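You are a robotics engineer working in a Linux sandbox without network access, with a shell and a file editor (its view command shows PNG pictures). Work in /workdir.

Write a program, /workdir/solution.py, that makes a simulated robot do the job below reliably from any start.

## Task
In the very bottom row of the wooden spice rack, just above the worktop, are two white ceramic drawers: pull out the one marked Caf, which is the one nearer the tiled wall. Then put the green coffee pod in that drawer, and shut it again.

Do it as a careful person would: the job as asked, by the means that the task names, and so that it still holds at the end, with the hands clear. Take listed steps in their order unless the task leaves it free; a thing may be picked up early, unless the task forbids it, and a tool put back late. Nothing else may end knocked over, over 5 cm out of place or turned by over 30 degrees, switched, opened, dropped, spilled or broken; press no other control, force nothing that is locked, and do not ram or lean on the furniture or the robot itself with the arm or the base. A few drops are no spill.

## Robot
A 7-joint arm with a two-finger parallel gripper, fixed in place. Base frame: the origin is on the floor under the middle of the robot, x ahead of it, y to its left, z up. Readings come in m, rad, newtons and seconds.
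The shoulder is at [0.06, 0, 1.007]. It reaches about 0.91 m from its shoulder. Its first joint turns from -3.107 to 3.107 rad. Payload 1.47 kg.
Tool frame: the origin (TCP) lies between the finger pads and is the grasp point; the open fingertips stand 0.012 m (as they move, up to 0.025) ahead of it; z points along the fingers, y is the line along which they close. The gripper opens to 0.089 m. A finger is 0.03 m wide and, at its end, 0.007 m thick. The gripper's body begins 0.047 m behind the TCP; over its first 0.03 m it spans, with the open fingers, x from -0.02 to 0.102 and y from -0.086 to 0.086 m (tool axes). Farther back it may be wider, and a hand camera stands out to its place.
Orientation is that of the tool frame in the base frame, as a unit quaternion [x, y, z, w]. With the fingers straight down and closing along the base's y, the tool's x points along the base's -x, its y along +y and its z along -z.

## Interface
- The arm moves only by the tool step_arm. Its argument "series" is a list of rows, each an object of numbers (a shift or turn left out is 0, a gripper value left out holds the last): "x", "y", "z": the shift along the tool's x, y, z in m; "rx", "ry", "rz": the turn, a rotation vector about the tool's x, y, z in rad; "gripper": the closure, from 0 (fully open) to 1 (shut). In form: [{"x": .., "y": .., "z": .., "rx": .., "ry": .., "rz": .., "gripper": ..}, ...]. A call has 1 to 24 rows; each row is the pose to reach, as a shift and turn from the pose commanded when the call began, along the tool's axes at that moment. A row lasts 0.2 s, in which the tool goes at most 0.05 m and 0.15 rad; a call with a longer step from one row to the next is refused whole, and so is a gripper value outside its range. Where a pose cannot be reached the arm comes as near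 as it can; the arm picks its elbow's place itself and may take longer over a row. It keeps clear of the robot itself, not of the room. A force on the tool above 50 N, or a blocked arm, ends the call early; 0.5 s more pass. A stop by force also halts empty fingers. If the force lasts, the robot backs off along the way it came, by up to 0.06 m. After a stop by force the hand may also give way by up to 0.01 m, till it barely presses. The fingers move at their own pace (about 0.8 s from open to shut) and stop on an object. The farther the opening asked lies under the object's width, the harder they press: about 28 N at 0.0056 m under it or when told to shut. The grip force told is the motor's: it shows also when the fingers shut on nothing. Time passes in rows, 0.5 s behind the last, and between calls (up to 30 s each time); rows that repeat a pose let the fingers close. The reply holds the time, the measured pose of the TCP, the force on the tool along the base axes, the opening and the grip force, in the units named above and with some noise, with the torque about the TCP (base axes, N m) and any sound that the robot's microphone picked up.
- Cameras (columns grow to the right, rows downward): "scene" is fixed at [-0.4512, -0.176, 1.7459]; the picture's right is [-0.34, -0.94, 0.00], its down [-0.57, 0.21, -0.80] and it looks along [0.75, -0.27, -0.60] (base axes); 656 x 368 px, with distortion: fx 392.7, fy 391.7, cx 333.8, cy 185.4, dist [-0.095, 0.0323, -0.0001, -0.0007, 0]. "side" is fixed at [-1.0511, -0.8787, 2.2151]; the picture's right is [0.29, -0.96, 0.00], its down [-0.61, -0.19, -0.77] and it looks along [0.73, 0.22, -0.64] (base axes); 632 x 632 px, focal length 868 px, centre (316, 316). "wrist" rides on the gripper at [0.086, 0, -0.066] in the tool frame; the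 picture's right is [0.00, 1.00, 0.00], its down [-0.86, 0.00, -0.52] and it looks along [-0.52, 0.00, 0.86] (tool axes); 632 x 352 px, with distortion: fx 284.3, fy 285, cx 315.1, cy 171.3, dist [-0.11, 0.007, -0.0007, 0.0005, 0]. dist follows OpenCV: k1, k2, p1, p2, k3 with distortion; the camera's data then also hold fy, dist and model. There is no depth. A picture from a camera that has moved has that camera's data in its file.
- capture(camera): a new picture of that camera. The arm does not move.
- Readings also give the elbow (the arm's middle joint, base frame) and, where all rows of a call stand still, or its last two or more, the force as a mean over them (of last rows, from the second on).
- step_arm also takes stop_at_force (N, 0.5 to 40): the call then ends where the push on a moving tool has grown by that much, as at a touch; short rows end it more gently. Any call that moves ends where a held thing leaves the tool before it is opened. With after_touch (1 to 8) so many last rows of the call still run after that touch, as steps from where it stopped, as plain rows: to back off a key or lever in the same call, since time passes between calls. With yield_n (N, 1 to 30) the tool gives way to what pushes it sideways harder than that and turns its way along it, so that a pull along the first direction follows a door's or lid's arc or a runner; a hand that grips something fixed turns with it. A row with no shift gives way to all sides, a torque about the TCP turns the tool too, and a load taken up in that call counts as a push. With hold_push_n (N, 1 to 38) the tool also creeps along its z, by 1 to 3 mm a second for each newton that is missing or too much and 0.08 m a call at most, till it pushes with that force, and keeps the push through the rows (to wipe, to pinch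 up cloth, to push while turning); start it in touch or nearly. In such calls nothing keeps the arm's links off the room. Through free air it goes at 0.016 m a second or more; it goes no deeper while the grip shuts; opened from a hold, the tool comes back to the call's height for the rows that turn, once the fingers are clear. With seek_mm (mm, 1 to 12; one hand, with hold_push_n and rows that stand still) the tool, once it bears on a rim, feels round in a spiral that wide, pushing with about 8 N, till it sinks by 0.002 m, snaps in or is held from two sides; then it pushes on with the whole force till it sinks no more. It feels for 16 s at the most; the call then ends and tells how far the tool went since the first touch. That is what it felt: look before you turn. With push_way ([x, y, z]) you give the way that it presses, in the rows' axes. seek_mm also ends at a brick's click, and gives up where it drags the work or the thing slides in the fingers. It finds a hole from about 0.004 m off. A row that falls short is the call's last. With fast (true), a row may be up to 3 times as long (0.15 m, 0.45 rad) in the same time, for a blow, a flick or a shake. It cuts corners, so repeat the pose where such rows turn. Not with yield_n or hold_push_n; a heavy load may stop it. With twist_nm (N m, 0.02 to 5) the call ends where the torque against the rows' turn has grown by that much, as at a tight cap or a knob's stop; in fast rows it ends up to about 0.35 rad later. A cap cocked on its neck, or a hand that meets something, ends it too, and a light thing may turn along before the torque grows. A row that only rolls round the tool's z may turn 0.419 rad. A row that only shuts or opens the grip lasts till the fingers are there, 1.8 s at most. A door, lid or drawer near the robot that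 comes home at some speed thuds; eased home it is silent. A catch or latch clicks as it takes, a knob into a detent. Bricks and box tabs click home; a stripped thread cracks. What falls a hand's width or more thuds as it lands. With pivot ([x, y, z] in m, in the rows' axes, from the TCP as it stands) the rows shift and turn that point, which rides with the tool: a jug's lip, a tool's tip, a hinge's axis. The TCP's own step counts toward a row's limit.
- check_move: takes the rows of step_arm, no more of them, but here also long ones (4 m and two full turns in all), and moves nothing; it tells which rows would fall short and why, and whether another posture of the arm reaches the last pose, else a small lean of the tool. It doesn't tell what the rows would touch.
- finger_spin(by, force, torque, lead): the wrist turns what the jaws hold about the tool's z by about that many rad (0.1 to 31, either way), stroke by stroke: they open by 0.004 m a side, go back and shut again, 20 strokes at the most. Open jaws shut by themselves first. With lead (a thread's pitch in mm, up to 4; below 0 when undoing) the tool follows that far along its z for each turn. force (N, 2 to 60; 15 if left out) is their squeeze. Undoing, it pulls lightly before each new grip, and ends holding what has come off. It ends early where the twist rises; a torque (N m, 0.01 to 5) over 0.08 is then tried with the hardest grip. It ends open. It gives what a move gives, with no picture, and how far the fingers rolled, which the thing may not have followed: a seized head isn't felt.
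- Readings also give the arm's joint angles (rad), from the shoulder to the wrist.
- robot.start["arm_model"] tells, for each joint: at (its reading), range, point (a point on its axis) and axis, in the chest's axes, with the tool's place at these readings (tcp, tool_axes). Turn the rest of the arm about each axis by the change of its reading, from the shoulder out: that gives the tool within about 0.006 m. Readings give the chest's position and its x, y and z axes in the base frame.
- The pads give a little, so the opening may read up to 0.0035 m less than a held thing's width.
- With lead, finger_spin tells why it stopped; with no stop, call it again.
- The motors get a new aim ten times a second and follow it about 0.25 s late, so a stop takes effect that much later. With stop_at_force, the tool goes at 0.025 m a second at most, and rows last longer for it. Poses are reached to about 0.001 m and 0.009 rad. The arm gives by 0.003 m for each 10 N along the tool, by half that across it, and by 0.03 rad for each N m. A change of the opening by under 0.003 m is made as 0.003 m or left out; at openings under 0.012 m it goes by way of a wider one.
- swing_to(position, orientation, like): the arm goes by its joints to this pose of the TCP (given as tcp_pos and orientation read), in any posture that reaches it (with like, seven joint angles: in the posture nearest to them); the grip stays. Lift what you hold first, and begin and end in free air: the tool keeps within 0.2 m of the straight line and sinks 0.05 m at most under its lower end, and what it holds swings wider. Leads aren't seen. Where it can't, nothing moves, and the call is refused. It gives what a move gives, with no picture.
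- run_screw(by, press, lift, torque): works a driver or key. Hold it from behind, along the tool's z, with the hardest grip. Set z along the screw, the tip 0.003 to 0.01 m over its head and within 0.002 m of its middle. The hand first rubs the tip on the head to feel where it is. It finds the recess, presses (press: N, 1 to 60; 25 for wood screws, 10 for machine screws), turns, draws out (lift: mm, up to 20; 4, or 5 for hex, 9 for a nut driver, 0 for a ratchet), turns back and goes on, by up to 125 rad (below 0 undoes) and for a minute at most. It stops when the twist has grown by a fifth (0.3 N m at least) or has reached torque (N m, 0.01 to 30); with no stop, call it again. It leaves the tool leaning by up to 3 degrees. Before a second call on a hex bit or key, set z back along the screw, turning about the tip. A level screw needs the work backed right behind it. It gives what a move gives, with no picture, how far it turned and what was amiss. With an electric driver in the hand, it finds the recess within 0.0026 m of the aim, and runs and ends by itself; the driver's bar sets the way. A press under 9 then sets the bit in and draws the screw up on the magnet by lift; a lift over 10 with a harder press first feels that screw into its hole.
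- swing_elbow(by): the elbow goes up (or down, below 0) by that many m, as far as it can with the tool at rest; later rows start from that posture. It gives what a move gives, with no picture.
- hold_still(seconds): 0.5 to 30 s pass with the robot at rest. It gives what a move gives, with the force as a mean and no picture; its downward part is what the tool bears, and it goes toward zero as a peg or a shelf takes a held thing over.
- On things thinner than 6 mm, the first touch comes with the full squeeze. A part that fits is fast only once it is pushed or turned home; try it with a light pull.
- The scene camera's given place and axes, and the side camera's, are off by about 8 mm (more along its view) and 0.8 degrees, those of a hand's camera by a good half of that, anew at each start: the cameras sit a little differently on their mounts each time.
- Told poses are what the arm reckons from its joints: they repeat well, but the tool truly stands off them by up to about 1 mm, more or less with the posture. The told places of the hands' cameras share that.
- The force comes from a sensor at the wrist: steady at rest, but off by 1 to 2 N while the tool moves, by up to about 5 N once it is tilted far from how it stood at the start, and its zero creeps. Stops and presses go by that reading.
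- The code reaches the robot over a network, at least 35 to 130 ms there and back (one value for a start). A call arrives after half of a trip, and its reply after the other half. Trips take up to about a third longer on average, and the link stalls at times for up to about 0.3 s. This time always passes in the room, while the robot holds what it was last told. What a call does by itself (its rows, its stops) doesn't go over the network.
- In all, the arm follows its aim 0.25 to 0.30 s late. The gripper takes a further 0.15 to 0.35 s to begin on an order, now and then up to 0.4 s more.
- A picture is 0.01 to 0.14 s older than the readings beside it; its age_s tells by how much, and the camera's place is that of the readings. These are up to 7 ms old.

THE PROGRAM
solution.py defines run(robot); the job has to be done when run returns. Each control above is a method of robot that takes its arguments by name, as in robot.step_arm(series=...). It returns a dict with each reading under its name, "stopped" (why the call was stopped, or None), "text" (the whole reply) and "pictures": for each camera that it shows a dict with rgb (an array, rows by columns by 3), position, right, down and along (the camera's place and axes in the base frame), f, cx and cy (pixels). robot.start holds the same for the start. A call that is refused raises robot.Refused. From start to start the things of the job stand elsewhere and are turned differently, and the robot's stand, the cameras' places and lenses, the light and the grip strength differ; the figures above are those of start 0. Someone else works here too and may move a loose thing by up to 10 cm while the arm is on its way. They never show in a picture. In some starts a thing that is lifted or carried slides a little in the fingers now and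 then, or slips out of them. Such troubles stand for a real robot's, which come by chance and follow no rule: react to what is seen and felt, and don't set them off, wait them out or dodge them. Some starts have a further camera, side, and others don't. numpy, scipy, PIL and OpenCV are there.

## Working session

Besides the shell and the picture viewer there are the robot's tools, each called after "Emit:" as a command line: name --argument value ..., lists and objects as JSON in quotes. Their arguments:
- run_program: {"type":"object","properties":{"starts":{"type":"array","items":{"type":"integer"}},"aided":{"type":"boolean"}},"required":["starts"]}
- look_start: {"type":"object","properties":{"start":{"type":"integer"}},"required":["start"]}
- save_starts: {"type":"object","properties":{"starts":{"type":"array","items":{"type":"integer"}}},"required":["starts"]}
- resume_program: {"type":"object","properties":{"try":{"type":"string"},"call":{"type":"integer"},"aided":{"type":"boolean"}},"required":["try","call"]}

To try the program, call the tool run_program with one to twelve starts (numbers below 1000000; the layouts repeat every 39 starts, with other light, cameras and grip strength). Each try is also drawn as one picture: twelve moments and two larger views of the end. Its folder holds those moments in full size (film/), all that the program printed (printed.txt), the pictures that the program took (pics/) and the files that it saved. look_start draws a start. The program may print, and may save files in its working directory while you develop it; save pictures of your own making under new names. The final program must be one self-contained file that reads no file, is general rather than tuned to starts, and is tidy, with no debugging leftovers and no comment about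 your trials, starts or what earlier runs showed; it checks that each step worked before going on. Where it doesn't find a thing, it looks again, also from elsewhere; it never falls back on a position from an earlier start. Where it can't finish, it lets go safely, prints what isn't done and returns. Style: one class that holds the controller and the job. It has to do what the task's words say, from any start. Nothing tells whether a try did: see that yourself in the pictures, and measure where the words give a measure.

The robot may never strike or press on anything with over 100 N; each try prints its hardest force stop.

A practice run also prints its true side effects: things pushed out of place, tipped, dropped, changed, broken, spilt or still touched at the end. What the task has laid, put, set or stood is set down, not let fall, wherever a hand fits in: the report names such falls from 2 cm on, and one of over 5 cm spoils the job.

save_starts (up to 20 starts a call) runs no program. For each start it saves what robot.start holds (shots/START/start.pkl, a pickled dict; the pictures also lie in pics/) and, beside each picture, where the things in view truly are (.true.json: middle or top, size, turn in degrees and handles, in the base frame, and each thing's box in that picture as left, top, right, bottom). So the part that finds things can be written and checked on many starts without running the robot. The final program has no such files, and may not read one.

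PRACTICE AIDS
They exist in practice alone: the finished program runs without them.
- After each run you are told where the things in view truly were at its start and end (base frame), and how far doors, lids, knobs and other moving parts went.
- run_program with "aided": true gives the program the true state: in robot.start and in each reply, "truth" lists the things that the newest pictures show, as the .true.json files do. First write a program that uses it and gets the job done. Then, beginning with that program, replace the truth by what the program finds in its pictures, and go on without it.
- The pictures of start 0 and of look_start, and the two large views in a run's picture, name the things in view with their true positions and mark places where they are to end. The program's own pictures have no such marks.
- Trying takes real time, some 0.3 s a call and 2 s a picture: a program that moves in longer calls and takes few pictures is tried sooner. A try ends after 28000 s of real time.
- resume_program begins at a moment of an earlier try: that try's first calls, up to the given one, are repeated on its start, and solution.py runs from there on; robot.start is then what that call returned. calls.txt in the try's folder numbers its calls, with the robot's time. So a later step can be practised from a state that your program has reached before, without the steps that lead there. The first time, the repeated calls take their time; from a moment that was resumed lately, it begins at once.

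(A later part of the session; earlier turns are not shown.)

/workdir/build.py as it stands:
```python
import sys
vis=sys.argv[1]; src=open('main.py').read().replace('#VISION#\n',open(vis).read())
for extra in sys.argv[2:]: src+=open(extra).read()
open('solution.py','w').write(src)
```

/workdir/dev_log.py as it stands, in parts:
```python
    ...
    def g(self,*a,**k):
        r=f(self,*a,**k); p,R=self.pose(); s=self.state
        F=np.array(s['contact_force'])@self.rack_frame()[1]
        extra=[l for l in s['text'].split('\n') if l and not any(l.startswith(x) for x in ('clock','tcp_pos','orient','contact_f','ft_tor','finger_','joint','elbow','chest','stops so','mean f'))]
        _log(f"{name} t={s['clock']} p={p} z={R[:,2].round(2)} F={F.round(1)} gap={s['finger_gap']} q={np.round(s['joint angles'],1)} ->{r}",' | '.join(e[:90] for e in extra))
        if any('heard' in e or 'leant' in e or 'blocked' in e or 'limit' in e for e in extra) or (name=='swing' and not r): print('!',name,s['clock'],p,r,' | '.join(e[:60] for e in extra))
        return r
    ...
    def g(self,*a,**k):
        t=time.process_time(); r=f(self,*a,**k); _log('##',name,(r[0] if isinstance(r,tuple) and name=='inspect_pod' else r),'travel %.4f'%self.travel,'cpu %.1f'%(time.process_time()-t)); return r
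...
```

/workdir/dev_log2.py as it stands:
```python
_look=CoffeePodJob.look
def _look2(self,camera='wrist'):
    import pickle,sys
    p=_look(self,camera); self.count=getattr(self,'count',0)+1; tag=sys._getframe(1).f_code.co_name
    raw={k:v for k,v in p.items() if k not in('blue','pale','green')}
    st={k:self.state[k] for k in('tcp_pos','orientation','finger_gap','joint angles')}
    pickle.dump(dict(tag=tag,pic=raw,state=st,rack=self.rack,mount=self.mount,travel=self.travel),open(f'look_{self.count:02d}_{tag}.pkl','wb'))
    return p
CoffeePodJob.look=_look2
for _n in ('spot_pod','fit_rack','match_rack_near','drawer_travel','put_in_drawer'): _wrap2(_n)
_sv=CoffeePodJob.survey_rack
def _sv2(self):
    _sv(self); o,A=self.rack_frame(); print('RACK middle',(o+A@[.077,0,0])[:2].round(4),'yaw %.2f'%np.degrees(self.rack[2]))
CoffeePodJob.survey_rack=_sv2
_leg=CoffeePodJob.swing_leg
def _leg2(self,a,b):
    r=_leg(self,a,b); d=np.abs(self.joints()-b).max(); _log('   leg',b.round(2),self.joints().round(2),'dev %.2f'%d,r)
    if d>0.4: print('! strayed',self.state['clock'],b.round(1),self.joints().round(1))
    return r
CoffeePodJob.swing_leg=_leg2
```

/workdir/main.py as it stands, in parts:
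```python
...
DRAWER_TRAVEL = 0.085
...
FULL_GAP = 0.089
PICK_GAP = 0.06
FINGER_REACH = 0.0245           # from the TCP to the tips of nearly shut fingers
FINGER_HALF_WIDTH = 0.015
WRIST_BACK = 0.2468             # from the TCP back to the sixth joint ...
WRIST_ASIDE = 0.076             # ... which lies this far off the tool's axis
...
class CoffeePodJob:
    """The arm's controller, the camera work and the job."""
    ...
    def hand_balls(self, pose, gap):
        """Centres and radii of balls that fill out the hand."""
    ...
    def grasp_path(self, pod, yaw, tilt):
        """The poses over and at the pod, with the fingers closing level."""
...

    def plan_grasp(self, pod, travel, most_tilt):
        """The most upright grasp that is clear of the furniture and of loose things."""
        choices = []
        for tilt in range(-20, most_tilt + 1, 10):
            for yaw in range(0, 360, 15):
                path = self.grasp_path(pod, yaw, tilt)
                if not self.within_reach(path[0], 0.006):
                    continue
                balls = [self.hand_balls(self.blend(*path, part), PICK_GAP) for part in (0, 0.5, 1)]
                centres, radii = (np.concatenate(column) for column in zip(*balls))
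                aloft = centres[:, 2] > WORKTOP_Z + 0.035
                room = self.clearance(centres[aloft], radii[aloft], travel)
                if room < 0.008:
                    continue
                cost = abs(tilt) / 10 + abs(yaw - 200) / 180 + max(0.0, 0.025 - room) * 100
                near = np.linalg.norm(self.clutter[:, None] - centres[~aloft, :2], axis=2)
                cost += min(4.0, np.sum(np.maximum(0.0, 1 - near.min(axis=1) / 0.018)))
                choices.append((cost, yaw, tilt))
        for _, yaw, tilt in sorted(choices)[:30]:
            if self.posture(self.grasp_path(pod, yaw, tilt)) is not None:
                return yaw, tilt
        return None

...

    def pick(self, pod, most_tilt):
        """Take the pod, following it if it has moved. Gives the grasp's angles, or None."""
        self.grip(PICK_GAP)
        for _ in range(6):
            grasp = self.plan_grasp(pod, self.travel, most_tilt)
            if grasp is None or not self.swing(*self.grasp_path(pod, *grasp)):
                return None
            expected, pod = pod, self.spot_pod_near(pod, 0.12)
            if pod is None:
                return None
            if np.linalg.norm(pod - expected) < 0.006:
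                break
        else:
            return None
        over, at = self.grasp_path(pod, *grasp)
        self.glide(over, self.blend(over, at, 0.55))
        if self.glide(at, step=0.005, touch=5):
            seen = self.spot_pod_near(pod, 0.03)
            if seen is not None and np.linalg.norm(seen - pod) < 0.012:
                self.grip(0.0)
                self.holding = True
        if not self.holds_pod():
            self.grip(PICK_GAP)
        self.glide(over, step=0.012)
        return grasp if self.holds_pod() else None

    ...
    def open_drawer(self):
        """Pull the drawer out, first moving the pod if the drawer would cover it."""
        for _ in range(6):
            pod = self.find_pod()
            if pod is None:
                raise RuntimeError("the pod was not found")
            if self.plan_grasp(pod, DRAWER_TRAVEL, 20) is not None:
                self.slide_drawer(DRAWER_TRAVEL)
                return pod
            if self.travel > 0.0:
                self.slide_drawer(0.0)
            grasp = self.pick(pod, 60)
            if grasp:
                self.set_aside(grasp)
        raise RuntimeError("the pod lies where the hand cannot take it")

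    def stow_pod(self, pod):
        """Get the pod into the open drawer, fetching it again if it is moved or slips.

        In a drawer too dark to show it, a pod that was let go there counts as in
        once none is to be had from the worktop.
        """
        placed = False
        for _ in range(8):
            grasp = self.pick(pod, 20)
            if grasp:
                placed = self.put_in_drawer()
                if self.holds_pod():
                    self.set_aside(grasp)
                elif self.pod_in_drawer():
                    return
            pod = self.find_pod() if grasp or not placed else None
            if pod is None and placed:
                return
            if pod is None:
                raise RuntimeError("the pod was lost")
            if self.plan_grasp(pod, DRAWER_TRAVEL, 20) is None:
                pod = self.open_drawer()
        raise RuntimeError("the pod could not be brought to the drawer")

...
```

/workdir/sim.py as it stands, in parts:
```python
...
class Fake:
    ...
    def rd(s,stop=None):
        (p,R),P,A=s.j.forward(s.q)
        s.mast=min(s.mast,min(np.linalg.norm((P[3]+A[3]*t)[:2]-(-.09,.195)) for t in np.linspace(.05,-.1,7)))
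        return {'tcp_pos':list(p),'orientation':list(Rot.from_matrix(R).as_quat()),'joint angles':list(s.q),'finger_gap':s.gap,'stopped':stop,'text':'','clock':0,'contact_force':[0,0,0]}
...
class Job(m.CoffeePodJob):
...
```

View /workdir/runs/022_start4002/film.png

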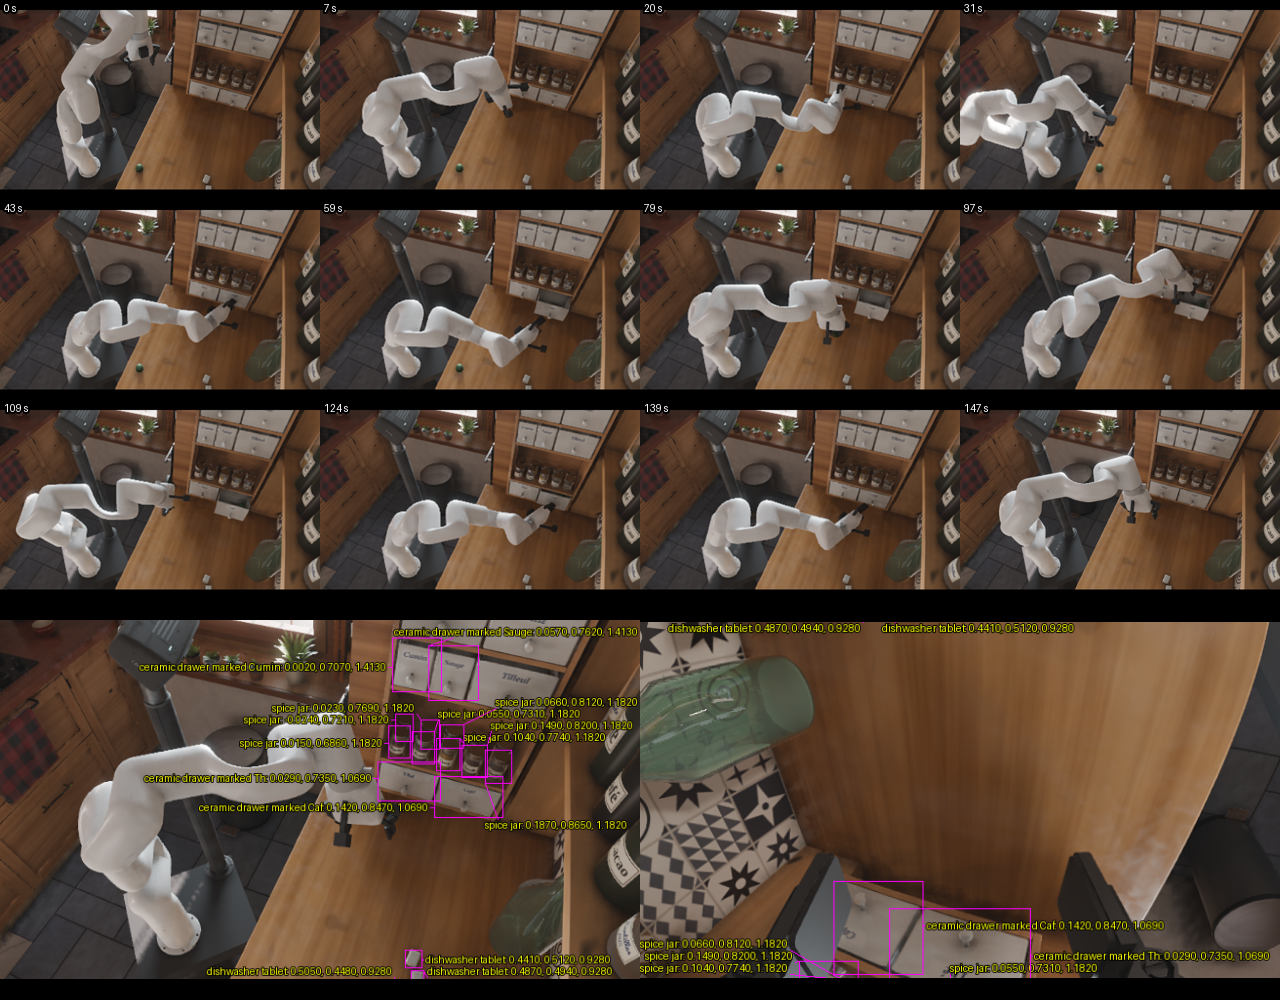

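```bash
cd /workdir && cut -c1-230 runs/022_start4002/log.txt | grep -v "^##  *spot" | head -150 | grep -v "^grip" | sed -n 1,120p; grep -h "leg" runs/022_*/log.txt | awk '{print $(NF-1)}' | sort -n | tail -12
```

```text
## match_rack_near (np.float64(0.9409406692116207), array([0.2101, 0.785 , 2.3562])) travel 0.0000 cpu 0.1
## find_rack None travel 0.0000 cpu 1.0
   leg [ 1.36 -0.09 -0.1   1.23 -0.01  2.   -1.89] [ 1.3  -0.09 -0.06  1.23  0.    2.   -1.89] dev 0.06 True
   leg [ 1.32 -0.07 -0.08  1.34  0.06  1.7  -0.98] [ 1.25 -0.07 -0.01  1.34  0.06  1.7  -0.99] dev 0.07 True
   leg [ 1.28 -0.05 -0.05  1.45  0.12  1.39 -0.08] [ 1.2  -0.04  0.03  1.45  0.12  1.39 -0.08] dev 0.09 True
   leg [ 1.24 -0.03 -0.03  1.56  0.19  1.08  0.83] [ 1.15 -0.02  0.06  1.55  0.2   1.09  0.82] dev 0.09 True
   leg [ 1.21 -0.    0.    1.67  0.26  0.78  1.73] [ 1.12 -0.    0.08  1.67  0.26  0.78  1.73] dev 0.08 True
swing t=10.8 p=[-0.17    0.1095  1.2101] z=[ 0.43 -0.52 -0.74] F=[-0.5 -0.1  0.2] gap=0.0887 q=[ 1.1 -0.   0.1  1.7  0.3  0.8  1.7] ->True 
## match_rack_near (np.float64(0.9622999465092787), array([0.2001, 0.805 , 2.3824])) travel 0.0000 cpu 0.3
## fit_rack 0.9859154929577465 travel 0.0000 cpu 0.0
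   leg [1.14 0.12 0.06 1.73 0.91 0.81 0.87] [1.07 0.12 0.13 1.73 0.9  0.81 0.87] dev 0.07 True
   leg [1.15 0.24 0.03 1.78 1.55 0.85 0.  ] [1.1  0.24 0.09 1.78 1.54 0.84 0.  ] dev 0.06 True
   leg [ 1.16  0.36  0.    1.84  2.2   0.89 -0.86] [ 1.13  0.36  0.04  1.84  2.2   0.88 -0.87] dev 0.04 True
swing t=17.5 p=[-0.0969  0.0557  1.0656] z=[ 0.87 -0.5   0.  ] F=[-0.1  0.1  0.3] gap=0.0887 q=[ 1.1  0.4  0.   1.8  2.2  0.9 -0.9] ->True 
## fit_rack 0.9793103448275862 travel 0.0000 cpu 0.1
   leg [ 1.19  0.18  0.03  1.76  1.38  1.01 -0.4 ] [ 1.17  0.18  0.05  1.77  1.38  1.01 -0.4 ] dev 0.02 True
   leg [ 1.25 -0.01  0.01  1.69  0.56  1.13  0.07] [ 1.22 -0.01  0.05  1.69  0.56  1.13  0.08] dev 0.03 True
   leg [ 1.31 -0.19 -0.    1.62 -0.26  1.26  0.54] [ 1.26 -0.2   0.04  1.62 -0.25  1.26  0.54] dev 0.05 True
swing t=23.7 p=[-0.26    0.2005  1.2506] z=[-0.   -0.5  -0.86] F=[-0.  -0.3  0.4] gap=0.0887 q=[ 1.3 -0.2  0.   1.6 -0.3  1.3  0.5] ->True 
## fit_rack 0.9732142857142857 travel 0.0000 cpu 0.1
## survey_rack None travel 0.0000 cpu 0.7
   leg [ 1.31 -0.2  -0.    1.62 -0.27  1.26  0.55] [ 1.26 -0.2   0.04  1.62 -0.25  1.26  0.53] dev 0.06 True
swing t=26.4 p=[-0.2599  0.2002  1.2504] z=[ 0.   -0.5  -0.86] F=[ 0.1 -0.3  0.3] gap=0.0887 q=[ 1.3 -0.2  0.   1.6 -0.3  1.3  0.5] ->True 
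   leg [ 1.14 -0.77 -0.01  2.2  -0.19  1.21  0.37] [ 1.17 -0.78 -0.02  2.21 -0.21  1.21  0.39] dev 0.03 True
swing t=29.0 p=[-0.3802  0.3201  1.1996] z=[-0.   -0.51 -0.86] F=[-0.  -0.3  0.3] gap=0.0887 q=[ 1.2 -0.8 -0.   2.2 -0.2  1.2  0.4] ->True 
## find_pod [-0.4264  0.343 ] travel 0.0000 cpu 0.2
## plan_grasp (195, 0) travel 0.0000 cpu 0.1
   leg [ 1.19 -0.36 -0.02  2.04  0.6   1.09 -0.03] [ 1.16 -0.36  0.01  2.03  0.61  1.1  -0.04] dev 0.03 True
   leg [ 1.2   0.04 -0.01  1.88  1.42  0.95 -0.44] [ 1.24  0.04 -0.04  1.87  1.42  0.96 -0.44] dev 0.04 True
   leg [ 1.22  0.45  0.    1.71  2.23  0.82 -0.86] [ 1.2   0.45  0.02  1.71  2.22  0.82 -0.86] dev 0.02 True
swing t=36.0 p=[-0.0627  0.0356  1.0658] z=[ 0.87 -0.5   0.  ] F=[-0.4  0.3  0. ] gap=0.0887 q=[ 1.2  0.4  0.   1.7  2.2  0.8 -0.9] ->True 
glide t=36.8 p=[-0.0626  0.0358  1.0661] z=[ 0.87 -0.5  -0.  ] F=[-0.5  0.2  0.3] gap=0.0887 q=[ 1.2  0.4  0.   1.7  2.2  0.8 -0.9] ->True 
## drawer_travel 8.673617379884035e-18 travel 0.0000 cpu 0.0
## measure_travel None travel 0.0000 cpu 0.1
glide t=40.7 p=[-0.0364  0.0212  1.0656] z=[ 0.87 -0.5   0.  ] F=[-0.4 -0.1  0.4] gap=0.0403 q=[ 1.2  0.5  0.   1.6  2.2  0.8 -0.8] ->True 
glide t=42.6 p=[-0.0101  0.0064  1.0658] z=[ 0.87 -0.5  -0.  ] F=[-0.3  0.1  0.4] gap=0.0403 q=[ 1.3  0.6  0.   1.4  2.2  0.7 -0.8] ->True 
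glide t=47.4 p=[-0.0806  0.0066  1.0651] z=[ 0.87 -0.5  -0.  ] F=[0.6 1.9 0.3] gap=0.0173 q=[ 1.2  0.5  0.   1.6  2.2  0.8 -0.8] ->True 
glide t=55.0 p=[-0.095   0.0065  1.0653] z=[ 0.87 -0.5  -0.  ] F=[0.7 1.3 0.4] gap=0.0173 q=[ 1.1  0.5  0.   1.7  2.1  0.9 -0.8] ->False stopped in row 9: the force on the tool changed by as much as was asked; the commanded pos
glide t=57.4 p=[-0.1472  0.0363  1.0653] z=[ 0.86 -0.51 -0.  ] F=[-0.4  0.4  0.3] gap=0.0396 q=[ 1.1  0.3  0.   1.9  2.1  1.  -0.8] ->True 
glide t=59.5 p=[-0.1475  0.0361  1.0653] z=[ 0.86 -0.51 -0.  ] F=[-0.1  0.   0.4] gap=0.0884 q=[ 1.1  0.4  0.   1.9  2.1  1.  -0.8] ->True 
## drawer_travel 0.08500000000000009 travel 0.0849 cpu 0.1
## measure_travel None travel 0.0850 cpu 0.1
## plan_grasp (195, 0) travel 0.0850 cpu 0.1
   leg [ 1.    0.05  0.    2.03  1.41  1.08 -0.07] [ 1.02  0.05 -0.01  2.03  1.42  1.08 -0.07] dev 0.02 True
   leg [ 0.95 -0.25  0.    2.2   0.71  1.21  0.67] [ 0.93 -0.26  0.02  2.2   0.71  1.21  0.66] dev 0.02 True
   leg [ 0.9  -0.55  0.    2.37 -0.    1.33  1.42] [ 0.89 -0.56  0.    2.37  0.    1.33  1.41] dev 0.01 True
swing t=66.7 p=[-0.4265  0.3432  1.0311] z=[ 0.01 -0.   -1.  ] F=[-0.2 -0.2  0.4] gap=0.0596 q=[ 0.9 -0.6  0.   2.4  0.   1.3  1.4] ->True 
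glide t=69.2 p=[-0.4289  0.3434  0.9866] z=[-0. -0. -1.] F=[0.  0.  0.3] gap=0.0596 q=[ 0.9 -0.5  0.   2.5  0.   1.2  1.4] ->True 
glide t=71.3 p=[-0.429   0.3435  0.9506] z=[-0. -0. -1.] F=[-0.1 -0.1  0.3] gap=0.0596 q=[ 0.9 -0.5  0.   2.6  0.   1.1  1.4] ->True 
glide t=76.3 p=[-0.4288  0.3441  1.0308] z=[-0. -0. -1.] F=[ 0.1 -0.2  0.1] gap=0.0324 q=[ 0.9 -0.6  0.   2.4  0.   1.3  1.4] ->True 
## pick (195, 0) travel 0.0850 cpu 0.2
   leg [ 1.14  0.04  0.    1.53 -0.01  1.26  1.84] [ 1.06  0.05  0.08  1.53 -0.02  1.27  1.84] dev 0.08 True
   leg [ 1.39  0.65 -0.    0.7  -0.03  1.2   2.27] [ 1.38  0.65  0.04  0.7  -0.06  1.19  2.28] dev 0.04 True
swing t=80.5 p=[-0.0455  0.0497  1.1996] z=[ 0.3  -0.48 -0.83] F=[-0.1  0.1  0.2] gap=0.0324 q=[ 1.4  0.6  0.   0.7 -0.1  1.2  2.3] ->True 
glide t=89.2 p=[-0.0092 -0.0284  1.0943] z=[ 0.27 -0.6  -0.75] F=[0.  0.1 0.2] gap=0.0324 q=[ 1.4  0.9 -0.   0.7 -0.1  0.9  2.3] ->True 
glide t=97.1 p=[-0.0448  0.0502  1.1999] z=[ 0.3  -0.48 -0.82] F=[ 0.1 -0.3  0.1] gap=0.0425 q=[ 1.4  0.6  0.   0.7 -0.1  1.2  2.3] ->True 
## put_in_drawer True travel 0.0850 cpu 0.1
   leg [ 1.4   0.49  0.02  0.99 -0.12  1.03  1.54] [ 1.38  0.49  0.04  0.99 -0.14  1.03  1.55] dev 0.02 True
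   leg [ 1.41  0.34  0.    1.27 -0.2   0.86  0.8 ] [ 1.37  0.34  0.06  1.27 -0.22  0.85  0.82] dev 0.06 True
swing t=100.3 p=[-0.0699  0.07    1.1899] z=[ 0.25 -0.6  -0.76] F=[ 0.1  0.4 -0.3] gap=0.0425 q=[ 1.4  0.3  0.1  1.3 -0.2  0.9  0.8] ->True 
## pod_in_drawer True travel 0.0850 cpu 0.1
   leg [ 1.35 -0.19  0.03  1.67 -0.17  0.97  0.74] [ 1.3  -0.19  0.07  1.67 -0.16  0.97  0.74] dev 0.05 True
   leg [ 1.33 -0.71 -0.    2.08 -0.11  1.08  0.67] [ 1.33 -0.72  0.    2.08 -0.11  1.08  0.67] dev 0.01 True
   leg [ 1.24 -0.36 -0.    2.    0.63  1.04  0.17] [ 1.24 -0.36 -0.    2.01  0.63  1.04  0.17] dev 0.00 True
   leg [ 1.15 -0.   -0.    1.93  1.37  1.   -0.32] [ 1.18 -0.   -0.03  1.93  1.37  1.   -0.32] dev 0.03 True
   leg [ 1.06  0.35  0.    1.86  2.12  0.96 -0.82] [ 1.08  0.35 -0.02  1.86  2.11  0.97 -0.8 ] dev 0.02 True
swing t=112.1 p=[-0.1474  0.0361  1.0659] z=[ 0.87 -0.5  -0.  ] F=[-0.6  0.5 -0.2] gap=0.0887 q=[ 1.1  0.4 -0.   1.9  2.1  1.  -0.8] ->True 
glide t=112.9 p=[-0.1473  0.0362  1.0661] z=[ 0.87 -0.5  -0.  ] F=[0.1 0.4 0.1] gap=0.0887 q=[ 1.1  0.4 -0.   1.9  2.1  1.  -0.8] ->True 
## drawer_travel 0.08450000000000009 travel 0.0850 cpu 0.1
## measure_travel None travel 0.0845 cpu 0.1
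glide t=116.5 p=[-0.1211  0.0213  1.0657] z=[ 0.87 -0.5  -0.  ] F=[-0.4  0.4  0.1] gap=0.04 q=[ 1.1  0.4 -0.   1.8  2.1  0.9 -0.8] ->True 
glide t=118.4 p=[-0.0947  0.0065  1.0663] z=[ 0.87 -0.5  -0.  ] F=[-0.4  1.1  0. ] gap=0.04 q=[ 1.1  0.5  0.   1.6  2.1  0.9 -0.8] ->True 
glide t=123.9 p=[-0.0256  0.0055  1.0655] z=[ 0.87 -0.5  -0.  ] F=[-0.3 -1.8 -1.3] gap=0.0173 q=[ 1.2  0.6  0.1  1.5  2.2  0.7 -0.8] ->True 
glide t=132.1 p=[-0.0094  0.0054  1.0654] z=[ 0.87 -0.5  -0.01] F=[-2.   0.5  0. ] gap=0.0173 q=[ 1.2  0.6  0.1  1.4  2.2  0.7 -0.8] ->False stopped in row 11: the force on the tool changed by as much as was asked; the commanded p
glide t=135.7 p=[-0.0622  0.0366  1.0662] z=[ 0.87 -0.5  -0.  ] F=[-0.3  0.4  0.2] gap=0.0396 q=[ 1.2  0.4  0.1  1.7  2.2  0.8 -0.9] ->True 
glide t=138.1 p=[-0.0624  0.0367  1.0651] z=[ 0.87 -0.5   0.  ] F=[-0.3  0.3  0.2] gap=0.0887 q=[ 1.2  0.4  0.1  1.7  2.2  0.8 -0.9] ->True 
## drawer_travel 8.673617379884035e-18 travel 0.0000 cpu 0.1
## measure_travel None travel 0.0000 cpu 0.1
   leg [ 1.12  0.12  0.07  2.03  2.19  0.84 -0.82] [ 1.11  0.12  0.08  2.03  2.2   0.84 -0.83] dev 0.01 True
   leg [1.18 0.05 0.05 1.88 1.4  1.01 0.15] [1.11 0.05 0.12 1.88 1.4  1.01 0.16] dev 0.07 True
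   leg [ 1.25 -0.02  0.02  1.72  0.61  1.18  1.13] [ 1.13 -0.02  0.14  1.72  0.61  1.18  1.13] dev 0.12 True
   leg [ 1.31 -0.09 -0.    1.57 -0.18  1.35  2.11] [ 1.33 -0.09 -0.02  1.57 -0.18  1.35  2.11] dev 0.02 True
swing t=146.8 p=[-0.2405  0.1998  1.2001] z=[ 0.   -0.34 -0.94] F=[ 0.2  0.2 -0.1] gap=0.0887 q=[ 1.3 -0.1 -0.   1.6 -0.2  1.4  2.1] ->True 
0.10
0.11
0.12
0.12
0.12
0.15
0.15
0.18
0.18
0.20
0.45
0.47
```

```bash
cd /workdir && cat > t43.py <<'E'
import glob,re,sys,numpy as np
for f in sorted(glob.glob(sys.argv[1]+'/log.txt')):
    ev=[]
    for l in open(f):
        if l.startswith('## find_pod') or l.startswith('## spot_pod') or l.startswith('## pick') or l.startswith('## put_in') or l.startswith('## pod_in'):
            k=l.split()[1]; v=l[3+len(k):].split('travel')[0].strip()
            if v.startswith('['): v='(%.3f,%.3f)'%tuple(map(float,v.strip('[]').split()))
            if k!='find_pod': ev.append({'spot_pod':'','pick':'PICK','put_in_drawer':'PUT','pod_in_drawer':'IN'}[k]+v.replace(' ',''))
    print(f[5:-8],' '.join(ev))
E
python3 t43.py 'runs/0[12][4602]_*' | cut -c1-260
```

```text
012_start0 PICK(195,0) INTrue
012_start1 PICK(195,0) INTrue
012_start19 PICK(195,0) INTrue
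012_start21 PICK(135,-20) INTrue
012_start29 PICK(180,-20) PICKNone PICK(195,0) INTrue
012_start64 PICK(195,0) INTrue
014_start1 (-0.221,0.044) (-0.165,0.076) (-0.164,0.077) (-0.162,0.079) PICK(195,0) PUTTrue (0.004,-0.041) INTrue
014_start24 None (-0.426,0.344) (-0.431,0.347) (-0.500,0.335) PICKNone None (-0.498,0.330) (-0.502,0.333) (-0.501,0.333) PICK(195,0) PUTFalse None INFalse None (-0.501,0.337) (-0.505,0.340) (-0.504,0.340) PICK(195,0) PUTTrue None INFalse None None None None No
014_start8 (-0.086,0.030) (-0.086,0.030) (-0.085,0.028) PICKNone (-0.090,0.034) (-0.090,0.033) (-0.088,0.031) PICK(150,-10) (-0.231,0.224) (-0.231,0.225) (-0.229,0.226) PICK(195,0) PUTTrue (0.007,-0.040) INTrue
016_start1 (-0.221,0.043) (-0.222,0.043) (-0.220,0.045) PICK(195,0) PUTTrue (0.010,-0.043) INTrue
016_start12 (-0.377,0.225) (-0.382,0.226) (-0.382,0.225) PICK(195,0) PUTTrue (0.003,-0.043) INTrue
016_start39 (-0.282,0.158) (-0.284,0.159) (-0.282,0.158) PICK(195,0) PUTTrue (0.010,-0.050) INTrue
016_start42 (-0.152,0.167) (-0.152,0.166) (-0.148,0.168) PICK(195,0) PUTTrue (0.004,-0.035) INTrue
016_start44 (-0.238,0.216) (-0.241,0.215) None PICKNone (-0.181,0.185) (-0.181,0.184) (-0.179,0.185) PICK(195,0) PUTTrue (0.012,-0.042) INTrue
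016_start48 (-0.309,0.378) (-0.311,0.378) (-0.312,0.380) PICK(270,0) PUTTrue (0.008,-0.038) INTrue
016_start59 (-0.410,0.196) (-0.464,0.150) (-0.466,0.150) (-0.465,0.151) PICK(195,0) PUTTrue (0.006,-0.046) INTrue
016_start60 (-0.090,0.040) (-0.091,0.040) (-0.089,0.040) PICK(150,-20) PUTTrue (0.002,-0.031) INTrue
016_start61 (-0.109,0.352) (-0.107,0.353) (-0.105,0.354) PICK(225,0) PUTTrue (0.006,-0.041) INTrue
016_start64 (-0.102,0.196) (-0.103,0.195) (-0.062,0.109) PICKNone (-0.064,0.110) (-0.065,0.110) (-0.060,0.109) PICK(165,-20) PUTTrue (0.003,-0.042) INTrue
016_start65 (-0.494,0.217) (-0.496,0.219) (-0.494,0.217) PICK(165,0) PUTTrue (0.009,-0.045) INTrue
016_start68 (-0.062,0.004) (-0.062,0.003) (-0.012,0.082) PICKNone (-0.016,0.083) (-0.014,0.083) (0.112,0.366) PICKNone (-0.016,0.083) (-0.014,0.084) (0.114,0.369) PICKNone (-0.016,0.083) (-0.014,0.083) (0.113,0.369) PICKNone (-0.016,0.083) (-0.014,0.083) (0.11
020_start102 
020_start107 (-0.062,0.005) (-0.061,0.003) (-0.060,-0.000) PICK(120,-10) (-0.220,0.220) (-0.220,0.221) (-0.219,0.220) PICK(195,0) PUTTrue (0.004,-0.039) INTrue
020_start141 None (-0.426,0.342) (-0.433,0.343) (-0.433,0.343) (-0.434,0.342) PICK(195,0) PUTTrue (0.011,-0.048) INTrue
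020_start146 (-0.062,0.005) (-0.064,0.005) (-0.063,0.004) PICK(120,-10) (-0.218,0.218) (-0.221,0.219) (-0.220,0.218) PICK(195,0) PUTTrue (0.012,-0.047) INTrue
020_start80 (-0.325,0.258) (-0.329,0.258) (-0.328,0.257) PICK(195,0) PUTTrue (0.010,-0.039) INTrue
020_start82 None (-0.433,0.320) (-0.435,0.320) None PICKNone None (-0.494,0.285) (-0.497,0.285) (-0.495,0.285) PICK(195,0) PUTTrue (0.010,-0.039) INTrue
020_start86 (-0.085,0.030) (-0.086,0.030) (-0.083,0.029) PICK(150,-10) (-0.219,0.220) (-0.221,0.220) None PICKNone (-0.293,0.248) (-0.296,0.250) (-0.294,0.249) PICK(195,0) PUTTrue (0.011,-0.043) INTrue
020_start89 (-0.172,0.101) (-0.172,0.100) None PICKNone (-0.167,0.035) (-0.167,0.033) (-0.164,0.035) PICK(195,0) PUTTrue (0.009,-0.039) INTrue
020_start92 (-0.348,0.333) (-0.353,0.336) (-0.353,0.336) PICK(195,0) PUTTrue (0.015,-0.047) INTrue
020_start94 (-0.097,0.227) (-0.096,0.228) (-0.094,0.229) PICK(210,0) PUTTrue (0.010,-0.039) INTrue
020_start97 (-0.316,0.053) (-0.316,0.053) (-0.313,0.051) PICK(135,0) PUTTrue (0.012,-0.041) INTrue
020_start99 (-0.091,0.040) (-0.091,0.041) (-0.089,0.040) PICK(165,-10) (-0.219,0.220) (-0.220,0.221) (-0.218,0.222) PICK(195,0) PUTTrue (0.006,-0.042) INTrue
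022_start102 None (-0.427,0.342) (-0.431,0.342) (-0.430,0.342) PICK(195,0) PUTTrue (0.018,-0.024) INTrue
022_start3924 None (-0.428,0.341) (-0.434,0.341) (-0.434,0.341) (-0.433,0.341) PICK(195,0) PUTTrue (0.013,-0.046) INTrue
022_start3983 (-0.239,0.215) (-0.241,0.215) (-0.239,0.215) PICK(195,0) PUTTrue (0.002,-0.031) INTrue
022_start4002 None (-0.426,0.343) (-0.429,0.344) (-0.427,0.343) PICK(195,0) PUTTrue (0.021,-0.057) INTrue
022_start4022 (-0.238,0.216) (-0.239,0.217) (-0.238,0.217) PICK(195,0) PUTTrue (0.007,-0.043) INTrue
022_start63 None (-0.426,0.342) (-0.432,0.343) (-0.431,0.342) PICK(195,0) PUTTrue (0.003,-0.048) INTrue
```

```bash
cd /workdir && cat t36.py; python3 build.py vis_real.py; cat > t44.py <<'E'
from sim import *
rng=np.random.default_rng(0); tot=0;bad=[]
for i in range(30):
    f=Fake(i); j=Job(f); j.rack=f.rack; p0=((f.pod-f.o)@f.R)[:2]; n=0
    for a in np.arange(12)*np.pi/6+rng.uniform(0,1):
        p=p0+rng.uniform(.05,.1)*np.array([np.cos(a),np.sin(a)])
        if p[1]>.40: continue
        tot+=1
        if j.plan_grasp(p,.085,20) is None and j.plan_grasp(p,0,60) is None: bad.append((i,p.round(3)))
print(tot,len(bad),bad)
E
timeout 570 python3 t44.py
```

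```text
from sim import *
for i in map(int,sys.argv[1:]):
    f=Fake(i); j=Job(f); j.rack=f.rack; j.surveyed=True; f.gap=.06; j.state=f.rd(); print('layout',i)
    xs=np.r_[np.arange(-.62,-.2,.06),np.arange(-.2,.09,.02)]
    for y in (.39,.3,.2,.12,.06,.02,-.02,-.05,-.08,-.1):
        row=''
        for x in xs:
            p=np.array([x,y]); g=j.plan_grasp(p,.085,20)
            if g: row+='  . '
            else:
                g=j.plan_grasp(p,0,60); row+=' %3d'%g[1] if g else '  X '
        print('%5.2f'%y,row,flush=True)
    print('     ',''.join('%4d'%round(x*100) for x in xs))
348 3 [(8, array([0.007, 0.005])), (21, array([-0.003,  0.008])), (29, array([ 0.021, -0.011]))]
```

```bash
cd /workdir && cat dev_steep.py; cat > t45.py <<'E'
from sim import *
for i in (8,29):
    f=Fake(i); j=Job(f); j.rack=f.rack; j.surveyed=True; f.gap=.06; j.state=f.rd(); print('layout',i)
    xs=np.arange(-.02,.065,.01)
    for y in (.2,.16,.1,.04,.02,0,-.02,-.05,-.08):
        row=''
        for x in xs:
            p=np.array([x,y]); g=j.plan_grasp(p,0,70); row+=' %3d'%g[1] if g else '  X '
        print('%5.2f'%y,row,flush=True)
    print('     ',''.join('%4d'%round(x*100) for x in xs))
for t in (50,60,70):
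    c,r=j.hand_balls(j.grasp_path(np.array([-.2,.2]),0,t)[1],.06); print(t,np.sort(c[:,2]-r-.92)[:8])
E
timeout 570 python3 t45.py
```

```text
_pg=CoffeePodJob.plan_grasp
def _pg2(self,pod,travel,most):
    if most==60 and abs(pod[0]+.086)<.01 and abs(pod[1]-.03)<.007:
        for yaw in (330,315,345,300):
            if self.posture(self.grasp_path(pod,yaw,60)) is not None: print('STEEP',yaw); return yaw,60
    return _pg(self,pod,travel,most)
CoffeePodJob.plan_grasp=_pg2
layout 8
 0.20  -20  50  60  60  60  70  70  X   X 
 0.16   60  70  70  70  X   X   X   X   X 
 0.10  -20 -20  60  60  60  70  70  X   X 
 0.04  -20  50  60  60  60  70  70  X   X 
 0.02   60  60  60  60  70  70  X   X   X 
 0.00   60  60  70  70  X   X   X   X   X 
-0.02   60  60  70  70  X   X   X   X   X 
-0.05   50  50  60  60  60  X   X   X   X 
-0.08   50  50  60  60  70  70  X   X   X 
        -2  -1   0   1   2   3   4   5   6
layout 29
 0.20  -20  60  60  60  60  70  70  X   X 
 0.16   60  70  70  70  X   X   X   X   X 
 0.10  -20 -20  60  60  60  70  70  X   X 
 0.04  -20  50  60  60  60  70  70  X   X 
 0.02   60  60  60  60  70  70  X   X   X 
 0.00   60  60  70  70  X   X   X   X   X 
-0.02   60  60  70  70  X   X   X   X   X 
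-0.05  -20  50  60  60  60  X   X   X   X 
-0.08  -20  50  60  60  60  70  70  X   X 
        -2  -1   0   1   2   3   4   5   6
50 [0.0103 0.0103 0.0176 0.0176 0.0272 0.0272 0.0299 0.0299]
60 [0.0095 0.0095 0.0151 0.0151 0.0236 0.0251 0.0251 0.0286]
70 [0.0018 0.0086 0.0086 0.0122 0.0122 0.019  0.019  0.0267]
```

```bash
cd /workdir && python3 - <<'E'
s=open('main.py').read()
s=s.replace('''PICK_GAP = 0.06
''','''PICK_GAP = 0.06
UPRIGHT_TILTS = (-20, -10, 0, 10, 20)       # degrees; from such grasps the pod goes in the drawer
ALL_TILTS = (*UPRIGHT_TILTS, 30, 40, 50, 60, 68)    # the flat ones reach under the rack
''')
s=s.replace("def plan_grasp(self, pod, travel, most_tilt):","def plan_grasp(self, pod, travel, tilts=UPRIGHT_TILTS):")
s=s.replace("for tilt in range(-20, most_tilt + 1, 10):","for tilt in tilts:")
s=s.replace("def pick(self, pod, most_tilt):","def pick(self, pod, tilts):")
s=s.replace("self.plan_grasp(pod, self.travel, most_tilt)","self.plan_grasp(pod, self.travel, tilts)")
s=s.replace("self.plan_grasp(pod, DRAWER_TRAVEL, 20)","self.plan_grasp(pod, DRAWER_TRAVEL)")
s=s.replace("self.pick(pod, 60)","self.pick(pod, ALL_TILTS)").replace("self.pick(pod, 20)","self.pick(pod, UPRIGHT_TILTS)")
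open('main.py','w').write(s)
E
sed -i 's/j.plan_grasp(p,0,70)/j.plan_grasp(p,0,m.ALL_TILTS)/; s/(8,29)/(29,)/; s/(50,60,70)/(60,68)/' t45.py
cat > dev_steep.py <<'E'
_pg=CoffeePodJob.plan_grasp
def _pg2(self,pod,travel,tilts=UPRIGHT_TILTS):
    if len(tilts)>5 and pod[0]>-.1:
        g=_pg(self,pod,travel,(68,)); print('STEEP',pod,g); return g
    return _pg(self,pod,travel,tilts)
CoffeePodJob.plan_grasp=_pg2
E
python3 build.py vis_real.py && python3 t45.py && python3 build.py vis_real.py dev_log.py dev_log2.py dev_steep.py
```

```text
layout 29
 0.20  -20  60  60  60  68  68  X   X   X 
 0.16   60  68  68  68  X   X   X   X   X 
 0.10  -20 -20  60  60  68  68  X   X   X 
 0.04  -20  50  60  60  68  68  X   X   X 
 0.02   60  60  68  68  68  68  X   X   X 
 0.00   60  68  68  68  X   X   X   X   X 
-0.02   60  68  68  X   X   X   X   X   X 
-0.05  -20  50  60  60  60  X   X   X   X 
-0.08  -20  50  60  60  68  68  X   X   X 
        -2  -1   0   1   2   3   4   5   6
60 [0.0095 0.0095 0.0151 0.0151 0.0236 0.0251 0.0251 0.0286]
68 [0.0062 0.0088 0.0088 0.0128 0.0128 0.0203 0.0203 0.0276]
```

Emit:
run_program --starts '[107,47]'

```text
start 107: the program ran to its end; ended at 211 s after 134 calls; force stops 0; side effects: none; picture: runs/023_start107/film.png
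truly, at the start (base frame, m): ceramic drawer marked Caf middle [0.499, -0.6, 1.069], slid to 0.0 (shut 0.0, open 0.085); coffee pod middle [0.36, -0.597, 0.932], turned 60.0 degrees; spice jar middle [0.475, -0.395, 1.182], turned -94.0 degrees; ceramic drawer marked Cumin middle [0.498, -0.401, 1.413], slid to 0.0 (shut 0.0, open 0.085); spice jar middle [0.527, -0.393, 1.182], turned -93.0 degrees; spice jar middle [0.478, -0.456, 1.182], turned -95.0 degrees; ceramic drawer marked Sauge middle [0.498, -0.48, 1.413], slid to 0.0 (shut 0.0, open 0.085); microwave timer dial middle [0.664, -0.221, 1.351], turned to -0.0 degrees (shut 0.0, open 300.0); spice jar middle [0.527, -0.46, 1.182], turned -77.0 degrees; ceramic drawer marked Sel middle [0.499, -0.441, 1.534], slid to 0.0 (shut 0.0, open 0.085); microwave power dial middle [0.664, -0.221, 1.466], turned to 180.0 degrees (shut 0.0, open 180.0); spice jar middle [0.474, -0.521, 1.182], turned -95.0 degrees; ceramic drawer marked Th middle [0.499, -0.441, 1.069], slid to 0.0 (shut 0.0, open 0.085)
truly, at the end (base frame, m): ceramic drawer marked Caf middle [0.499, -0.6, 1.069], slid to -0.0 (shut 0.0, open 0.085); coffee pod middle [0.515, -0.636, 1.047], turned 30.0 degrees; spice jar middle [0.475, -0.395, 1.182], turned -94.0 degrees; spice jar middle [0.478, -0.456, 1.182], turned -95.0 degrees; spice jar middle [0.474, -0.521, 1.182], turned -95.0 degrees; dishwasher tablet middle [0.138, -0.61, 0.928], turned 172.0 degrees; spice jar middle [0.527, -0.393, 1.182], turned -93.0 degrees; ceramic drawer marked Th middle [0.499, -0.441, 1.069], slid to 0.0 (shut 0.0, open 0.085); spice jar middle [0.474, -0.585, 1.182], turned -103.0 degrees; spice jar middle [0.527, -0.46, 1.182], turned -77.0 degrees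; dishwasher tablet middle [0.093, -0.63, 0.928], turned -169.0 degrees; spice jar middle [0.528, -0.521, 1.182], turned -98.0 degrees; dishwasher tablet middle [0.048, -0.61, 0.928], turned 173.0 degrees; ceramic drawer marked Cumin middle [0.498, -0.401, 1.413], slid to 0.0 (shut 0.0, open 0.085); spice jar middle [0.479, -0.644, 1.182], turned -103.0 degrees; ceramic drawer marked Sauge middle [0.498, -0.48, 1.413], slid to 0.0 (shut 0.0, open 0.085)
truly, parts that move: ceramic drawer marked Caf slides from 0 (shut) to 85 (open) mm: 0 at the start, 0 to 85 on the way, -0 at the end; ceramic drawer marked Cumin slides from 0 (shut) to 85 (open) mm: 0 at the start, 0 to 0 on the way, 0 at the end; ceramic drawer marked Sauge slides from 0 (shut) to 85 (open) mm: 0 at the start, 0 to 0 on the way, 0 at the end; microwave timer dial turns from 0 (shut) to 300 (open) degrees: -0 at the start, -0 to -0 on the way, -0 at the end; ceramic drawer marked Sel slides from 0 (shut) to 85 (open) mm: 0 at the start, 0 to 0 on the way, 0 at the end; microwave power dial turns from 0 (shut) to 180 (open) degrees: 180 at the start, 180 to 180 on the way, 180 at the end; ceramic drawer marked Th slides from 0 (shut) to 85 (open) mm: 0 at the start, 0 to 0 on the way, 0 at the end; ceramic drawer marked Tilleul slides from 0 (shut) to 85 (open) mm: 0 at the start, 0 to 0 on the way, 0 at the end
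RACK middle [ 0.4982 -0.5979] yaw 0.10
STEEP [-0.0624  0.0048] (285, 68)
! swing 41.8 [-0.0847  0.087   0.9785] False 
! swing 41.8 [-0.0847  0.087   0.9785] False 
! swing 41.8 [-0.0847  0.087   0.9785] False 
STEEP [-0.0809  0.0741] (270, 68)
! swing 66.9 [-0.0825  0.1583  0.9789] False 
! swing 66.9 [-0.0825  0.1583  0.9789] False

start 47: the program ran to its end; ended at 187 s after 115 calls; force stops 0; side effects: none; picture: runs/023_start47/film.png
truly, at the start (base frame, m): ceramic drawer marked Caf middle [0.399, -0.7, 1.069], slid to 0.0 (shut 0.0, open 0.085); coffee pod middle [0.236, -0.67, 0.932], turned -173.0 degrees; spice jar middle [0.375, -0.495, 1.182], turned -94.0 degrees; ceramic drawer marked Cumin middle [0.398, -0.501, 1.413], slid to 0.0 (shut 0.0, open 0.085); microwave timer dial middle [0.564, -0.321, 1.351], turned to -0.0 degrees (shut 0.0, open 300.0); spice jar middle [0.427, -0.493, 1.182], turned -93.0 degrees; microwave power dial middle [0.564, -0.321, 1.466], turned to 180.0 degrees (shut 0.0, open 180.0); spice jar middle [0.378, -0.556, 1.182], turned -95.0 degrees; ceramic drawer marked Sauge middle [0.398, -0.58, 1.413], slid to 0.0 (shut 0.0, open 0.085); oven temperature dial middle [0.588, -0.299, 1.129], turned to 0.0 degrees (shut 0.0, open 260.0); spice jar middle [0.427, -0.56, 1.182], turned -77.0 degrees; ceramic drawer marked Sel middle [0.399, -0.541, 1.534], slid to 0.0 (shut 0.0, open 0.085); ceramic drawer marked Th middle [0.399, -0.541, 1.069], slid to 0.0 (shut 0.0, open 0.085); spice jar middle [0.374, -0.621, 1.182], turned -95.0 degrees
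truly, at the end (base frame, m): ceramic drawer marked Caf middle [0.399, -0.7, 1.069], slid to -0.0 (shut 0.0, open 0.085); coffee pod middle [0.414, -0.739, 1.047], turned 147.0 degrees; spice jar middle [0.375, -0.495, 1.182], turned -94.0 degrees; spice jar middle [0.378, -0.556, 1.182], turned -95.0 degrees; spice jar middle [0.374, -0.621, 1.182], turned -95.0 degrees; dishwasher tablet middle [0.053, -0.71, 0.928], turned 172.0 degrees; spice jar middle [0.427, -0.493, 1.182], turned -93.0 degrees; ceramic drawer marked Th middle [0.399, -0.541, 1.069], slid to 0.0 (shut 0.0, open 0.085); spice jar middle [0.374, -0.685, 1.182], turned -103.0 degrees; spice jar middle [0.427, -0.56, 1.182], turned -77.0 degrees; dishwasher tablet middle [-0.037, -0.71, 0.928], turned 173.0 degrees; dishwasher tablet middle [0.008, -0.73, 0.928], turned -169.0 degrees; spice jar middle [0.428, -0.621, 1.182], turned -98.0 degrees; ceramic drawer marked Cumin middle [0.398, -0.501, 1.413], slid to 0.0 (shut 0.0, open 0.085); spice jar middle [0.379, -0.744, 1.182], turned -103.0 degrees; ceramic drawer marked Sauge middle [0.398, -0.58, 1.413], slid to 0.0 (shut 0.0, open 0.085)
truly, parts that move: ceramic drawer marked Caf slides from 0 (shut) to 85 (open) mm: 0 at the start, 0 to 85 on the way, -0 at the end; ceramic drawer marked Cumin slides from 0 (shut) to 85 (open) mm: 0 at the start, 0 to 0 on the way, 0 at the end; microwave timer dial turns from 0 (shut) to 300 (open) degrees: -0 at the start, -0 to -0 on the way, -0 at the end; microwave power dial turns from 0 (shut) to 180 (open) degrees: 180 at the start, 180 to 180 on the way, 180 at the end; ceramic drawer marked Sauge slides from 0 (shut) to 85 (open) mm: 0 at the start, 0 to 0 on the way, 0 at the end; oven temperature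 dial turns from 0 (shut) to 260 (open) degrees: 0 at the start, 0 to 0 on the way, 0 at the end; ceramic drawer marked Sel slides from 0 (shut) to 85 (open) mm: 0 at the start, 0 to 0 on the way, 0 at the end; ceramic drawer marked Th slides from 0 (shut) to 85 (open) mm: 0 at the start, 0 to 0 on the way, 0 at the end
RACK middle [ 0.3995 -0.6989] yaw 0.02
STEEP [-0.0848  0.0317] (270, 68)
! swing 39.9 [-0.0843  0.1189  0.9789] False 
REFUSED [-2.37 -0.67  0.27  2.21 -1.21 -0.62  1.29] it found no way there; nothing moved
```

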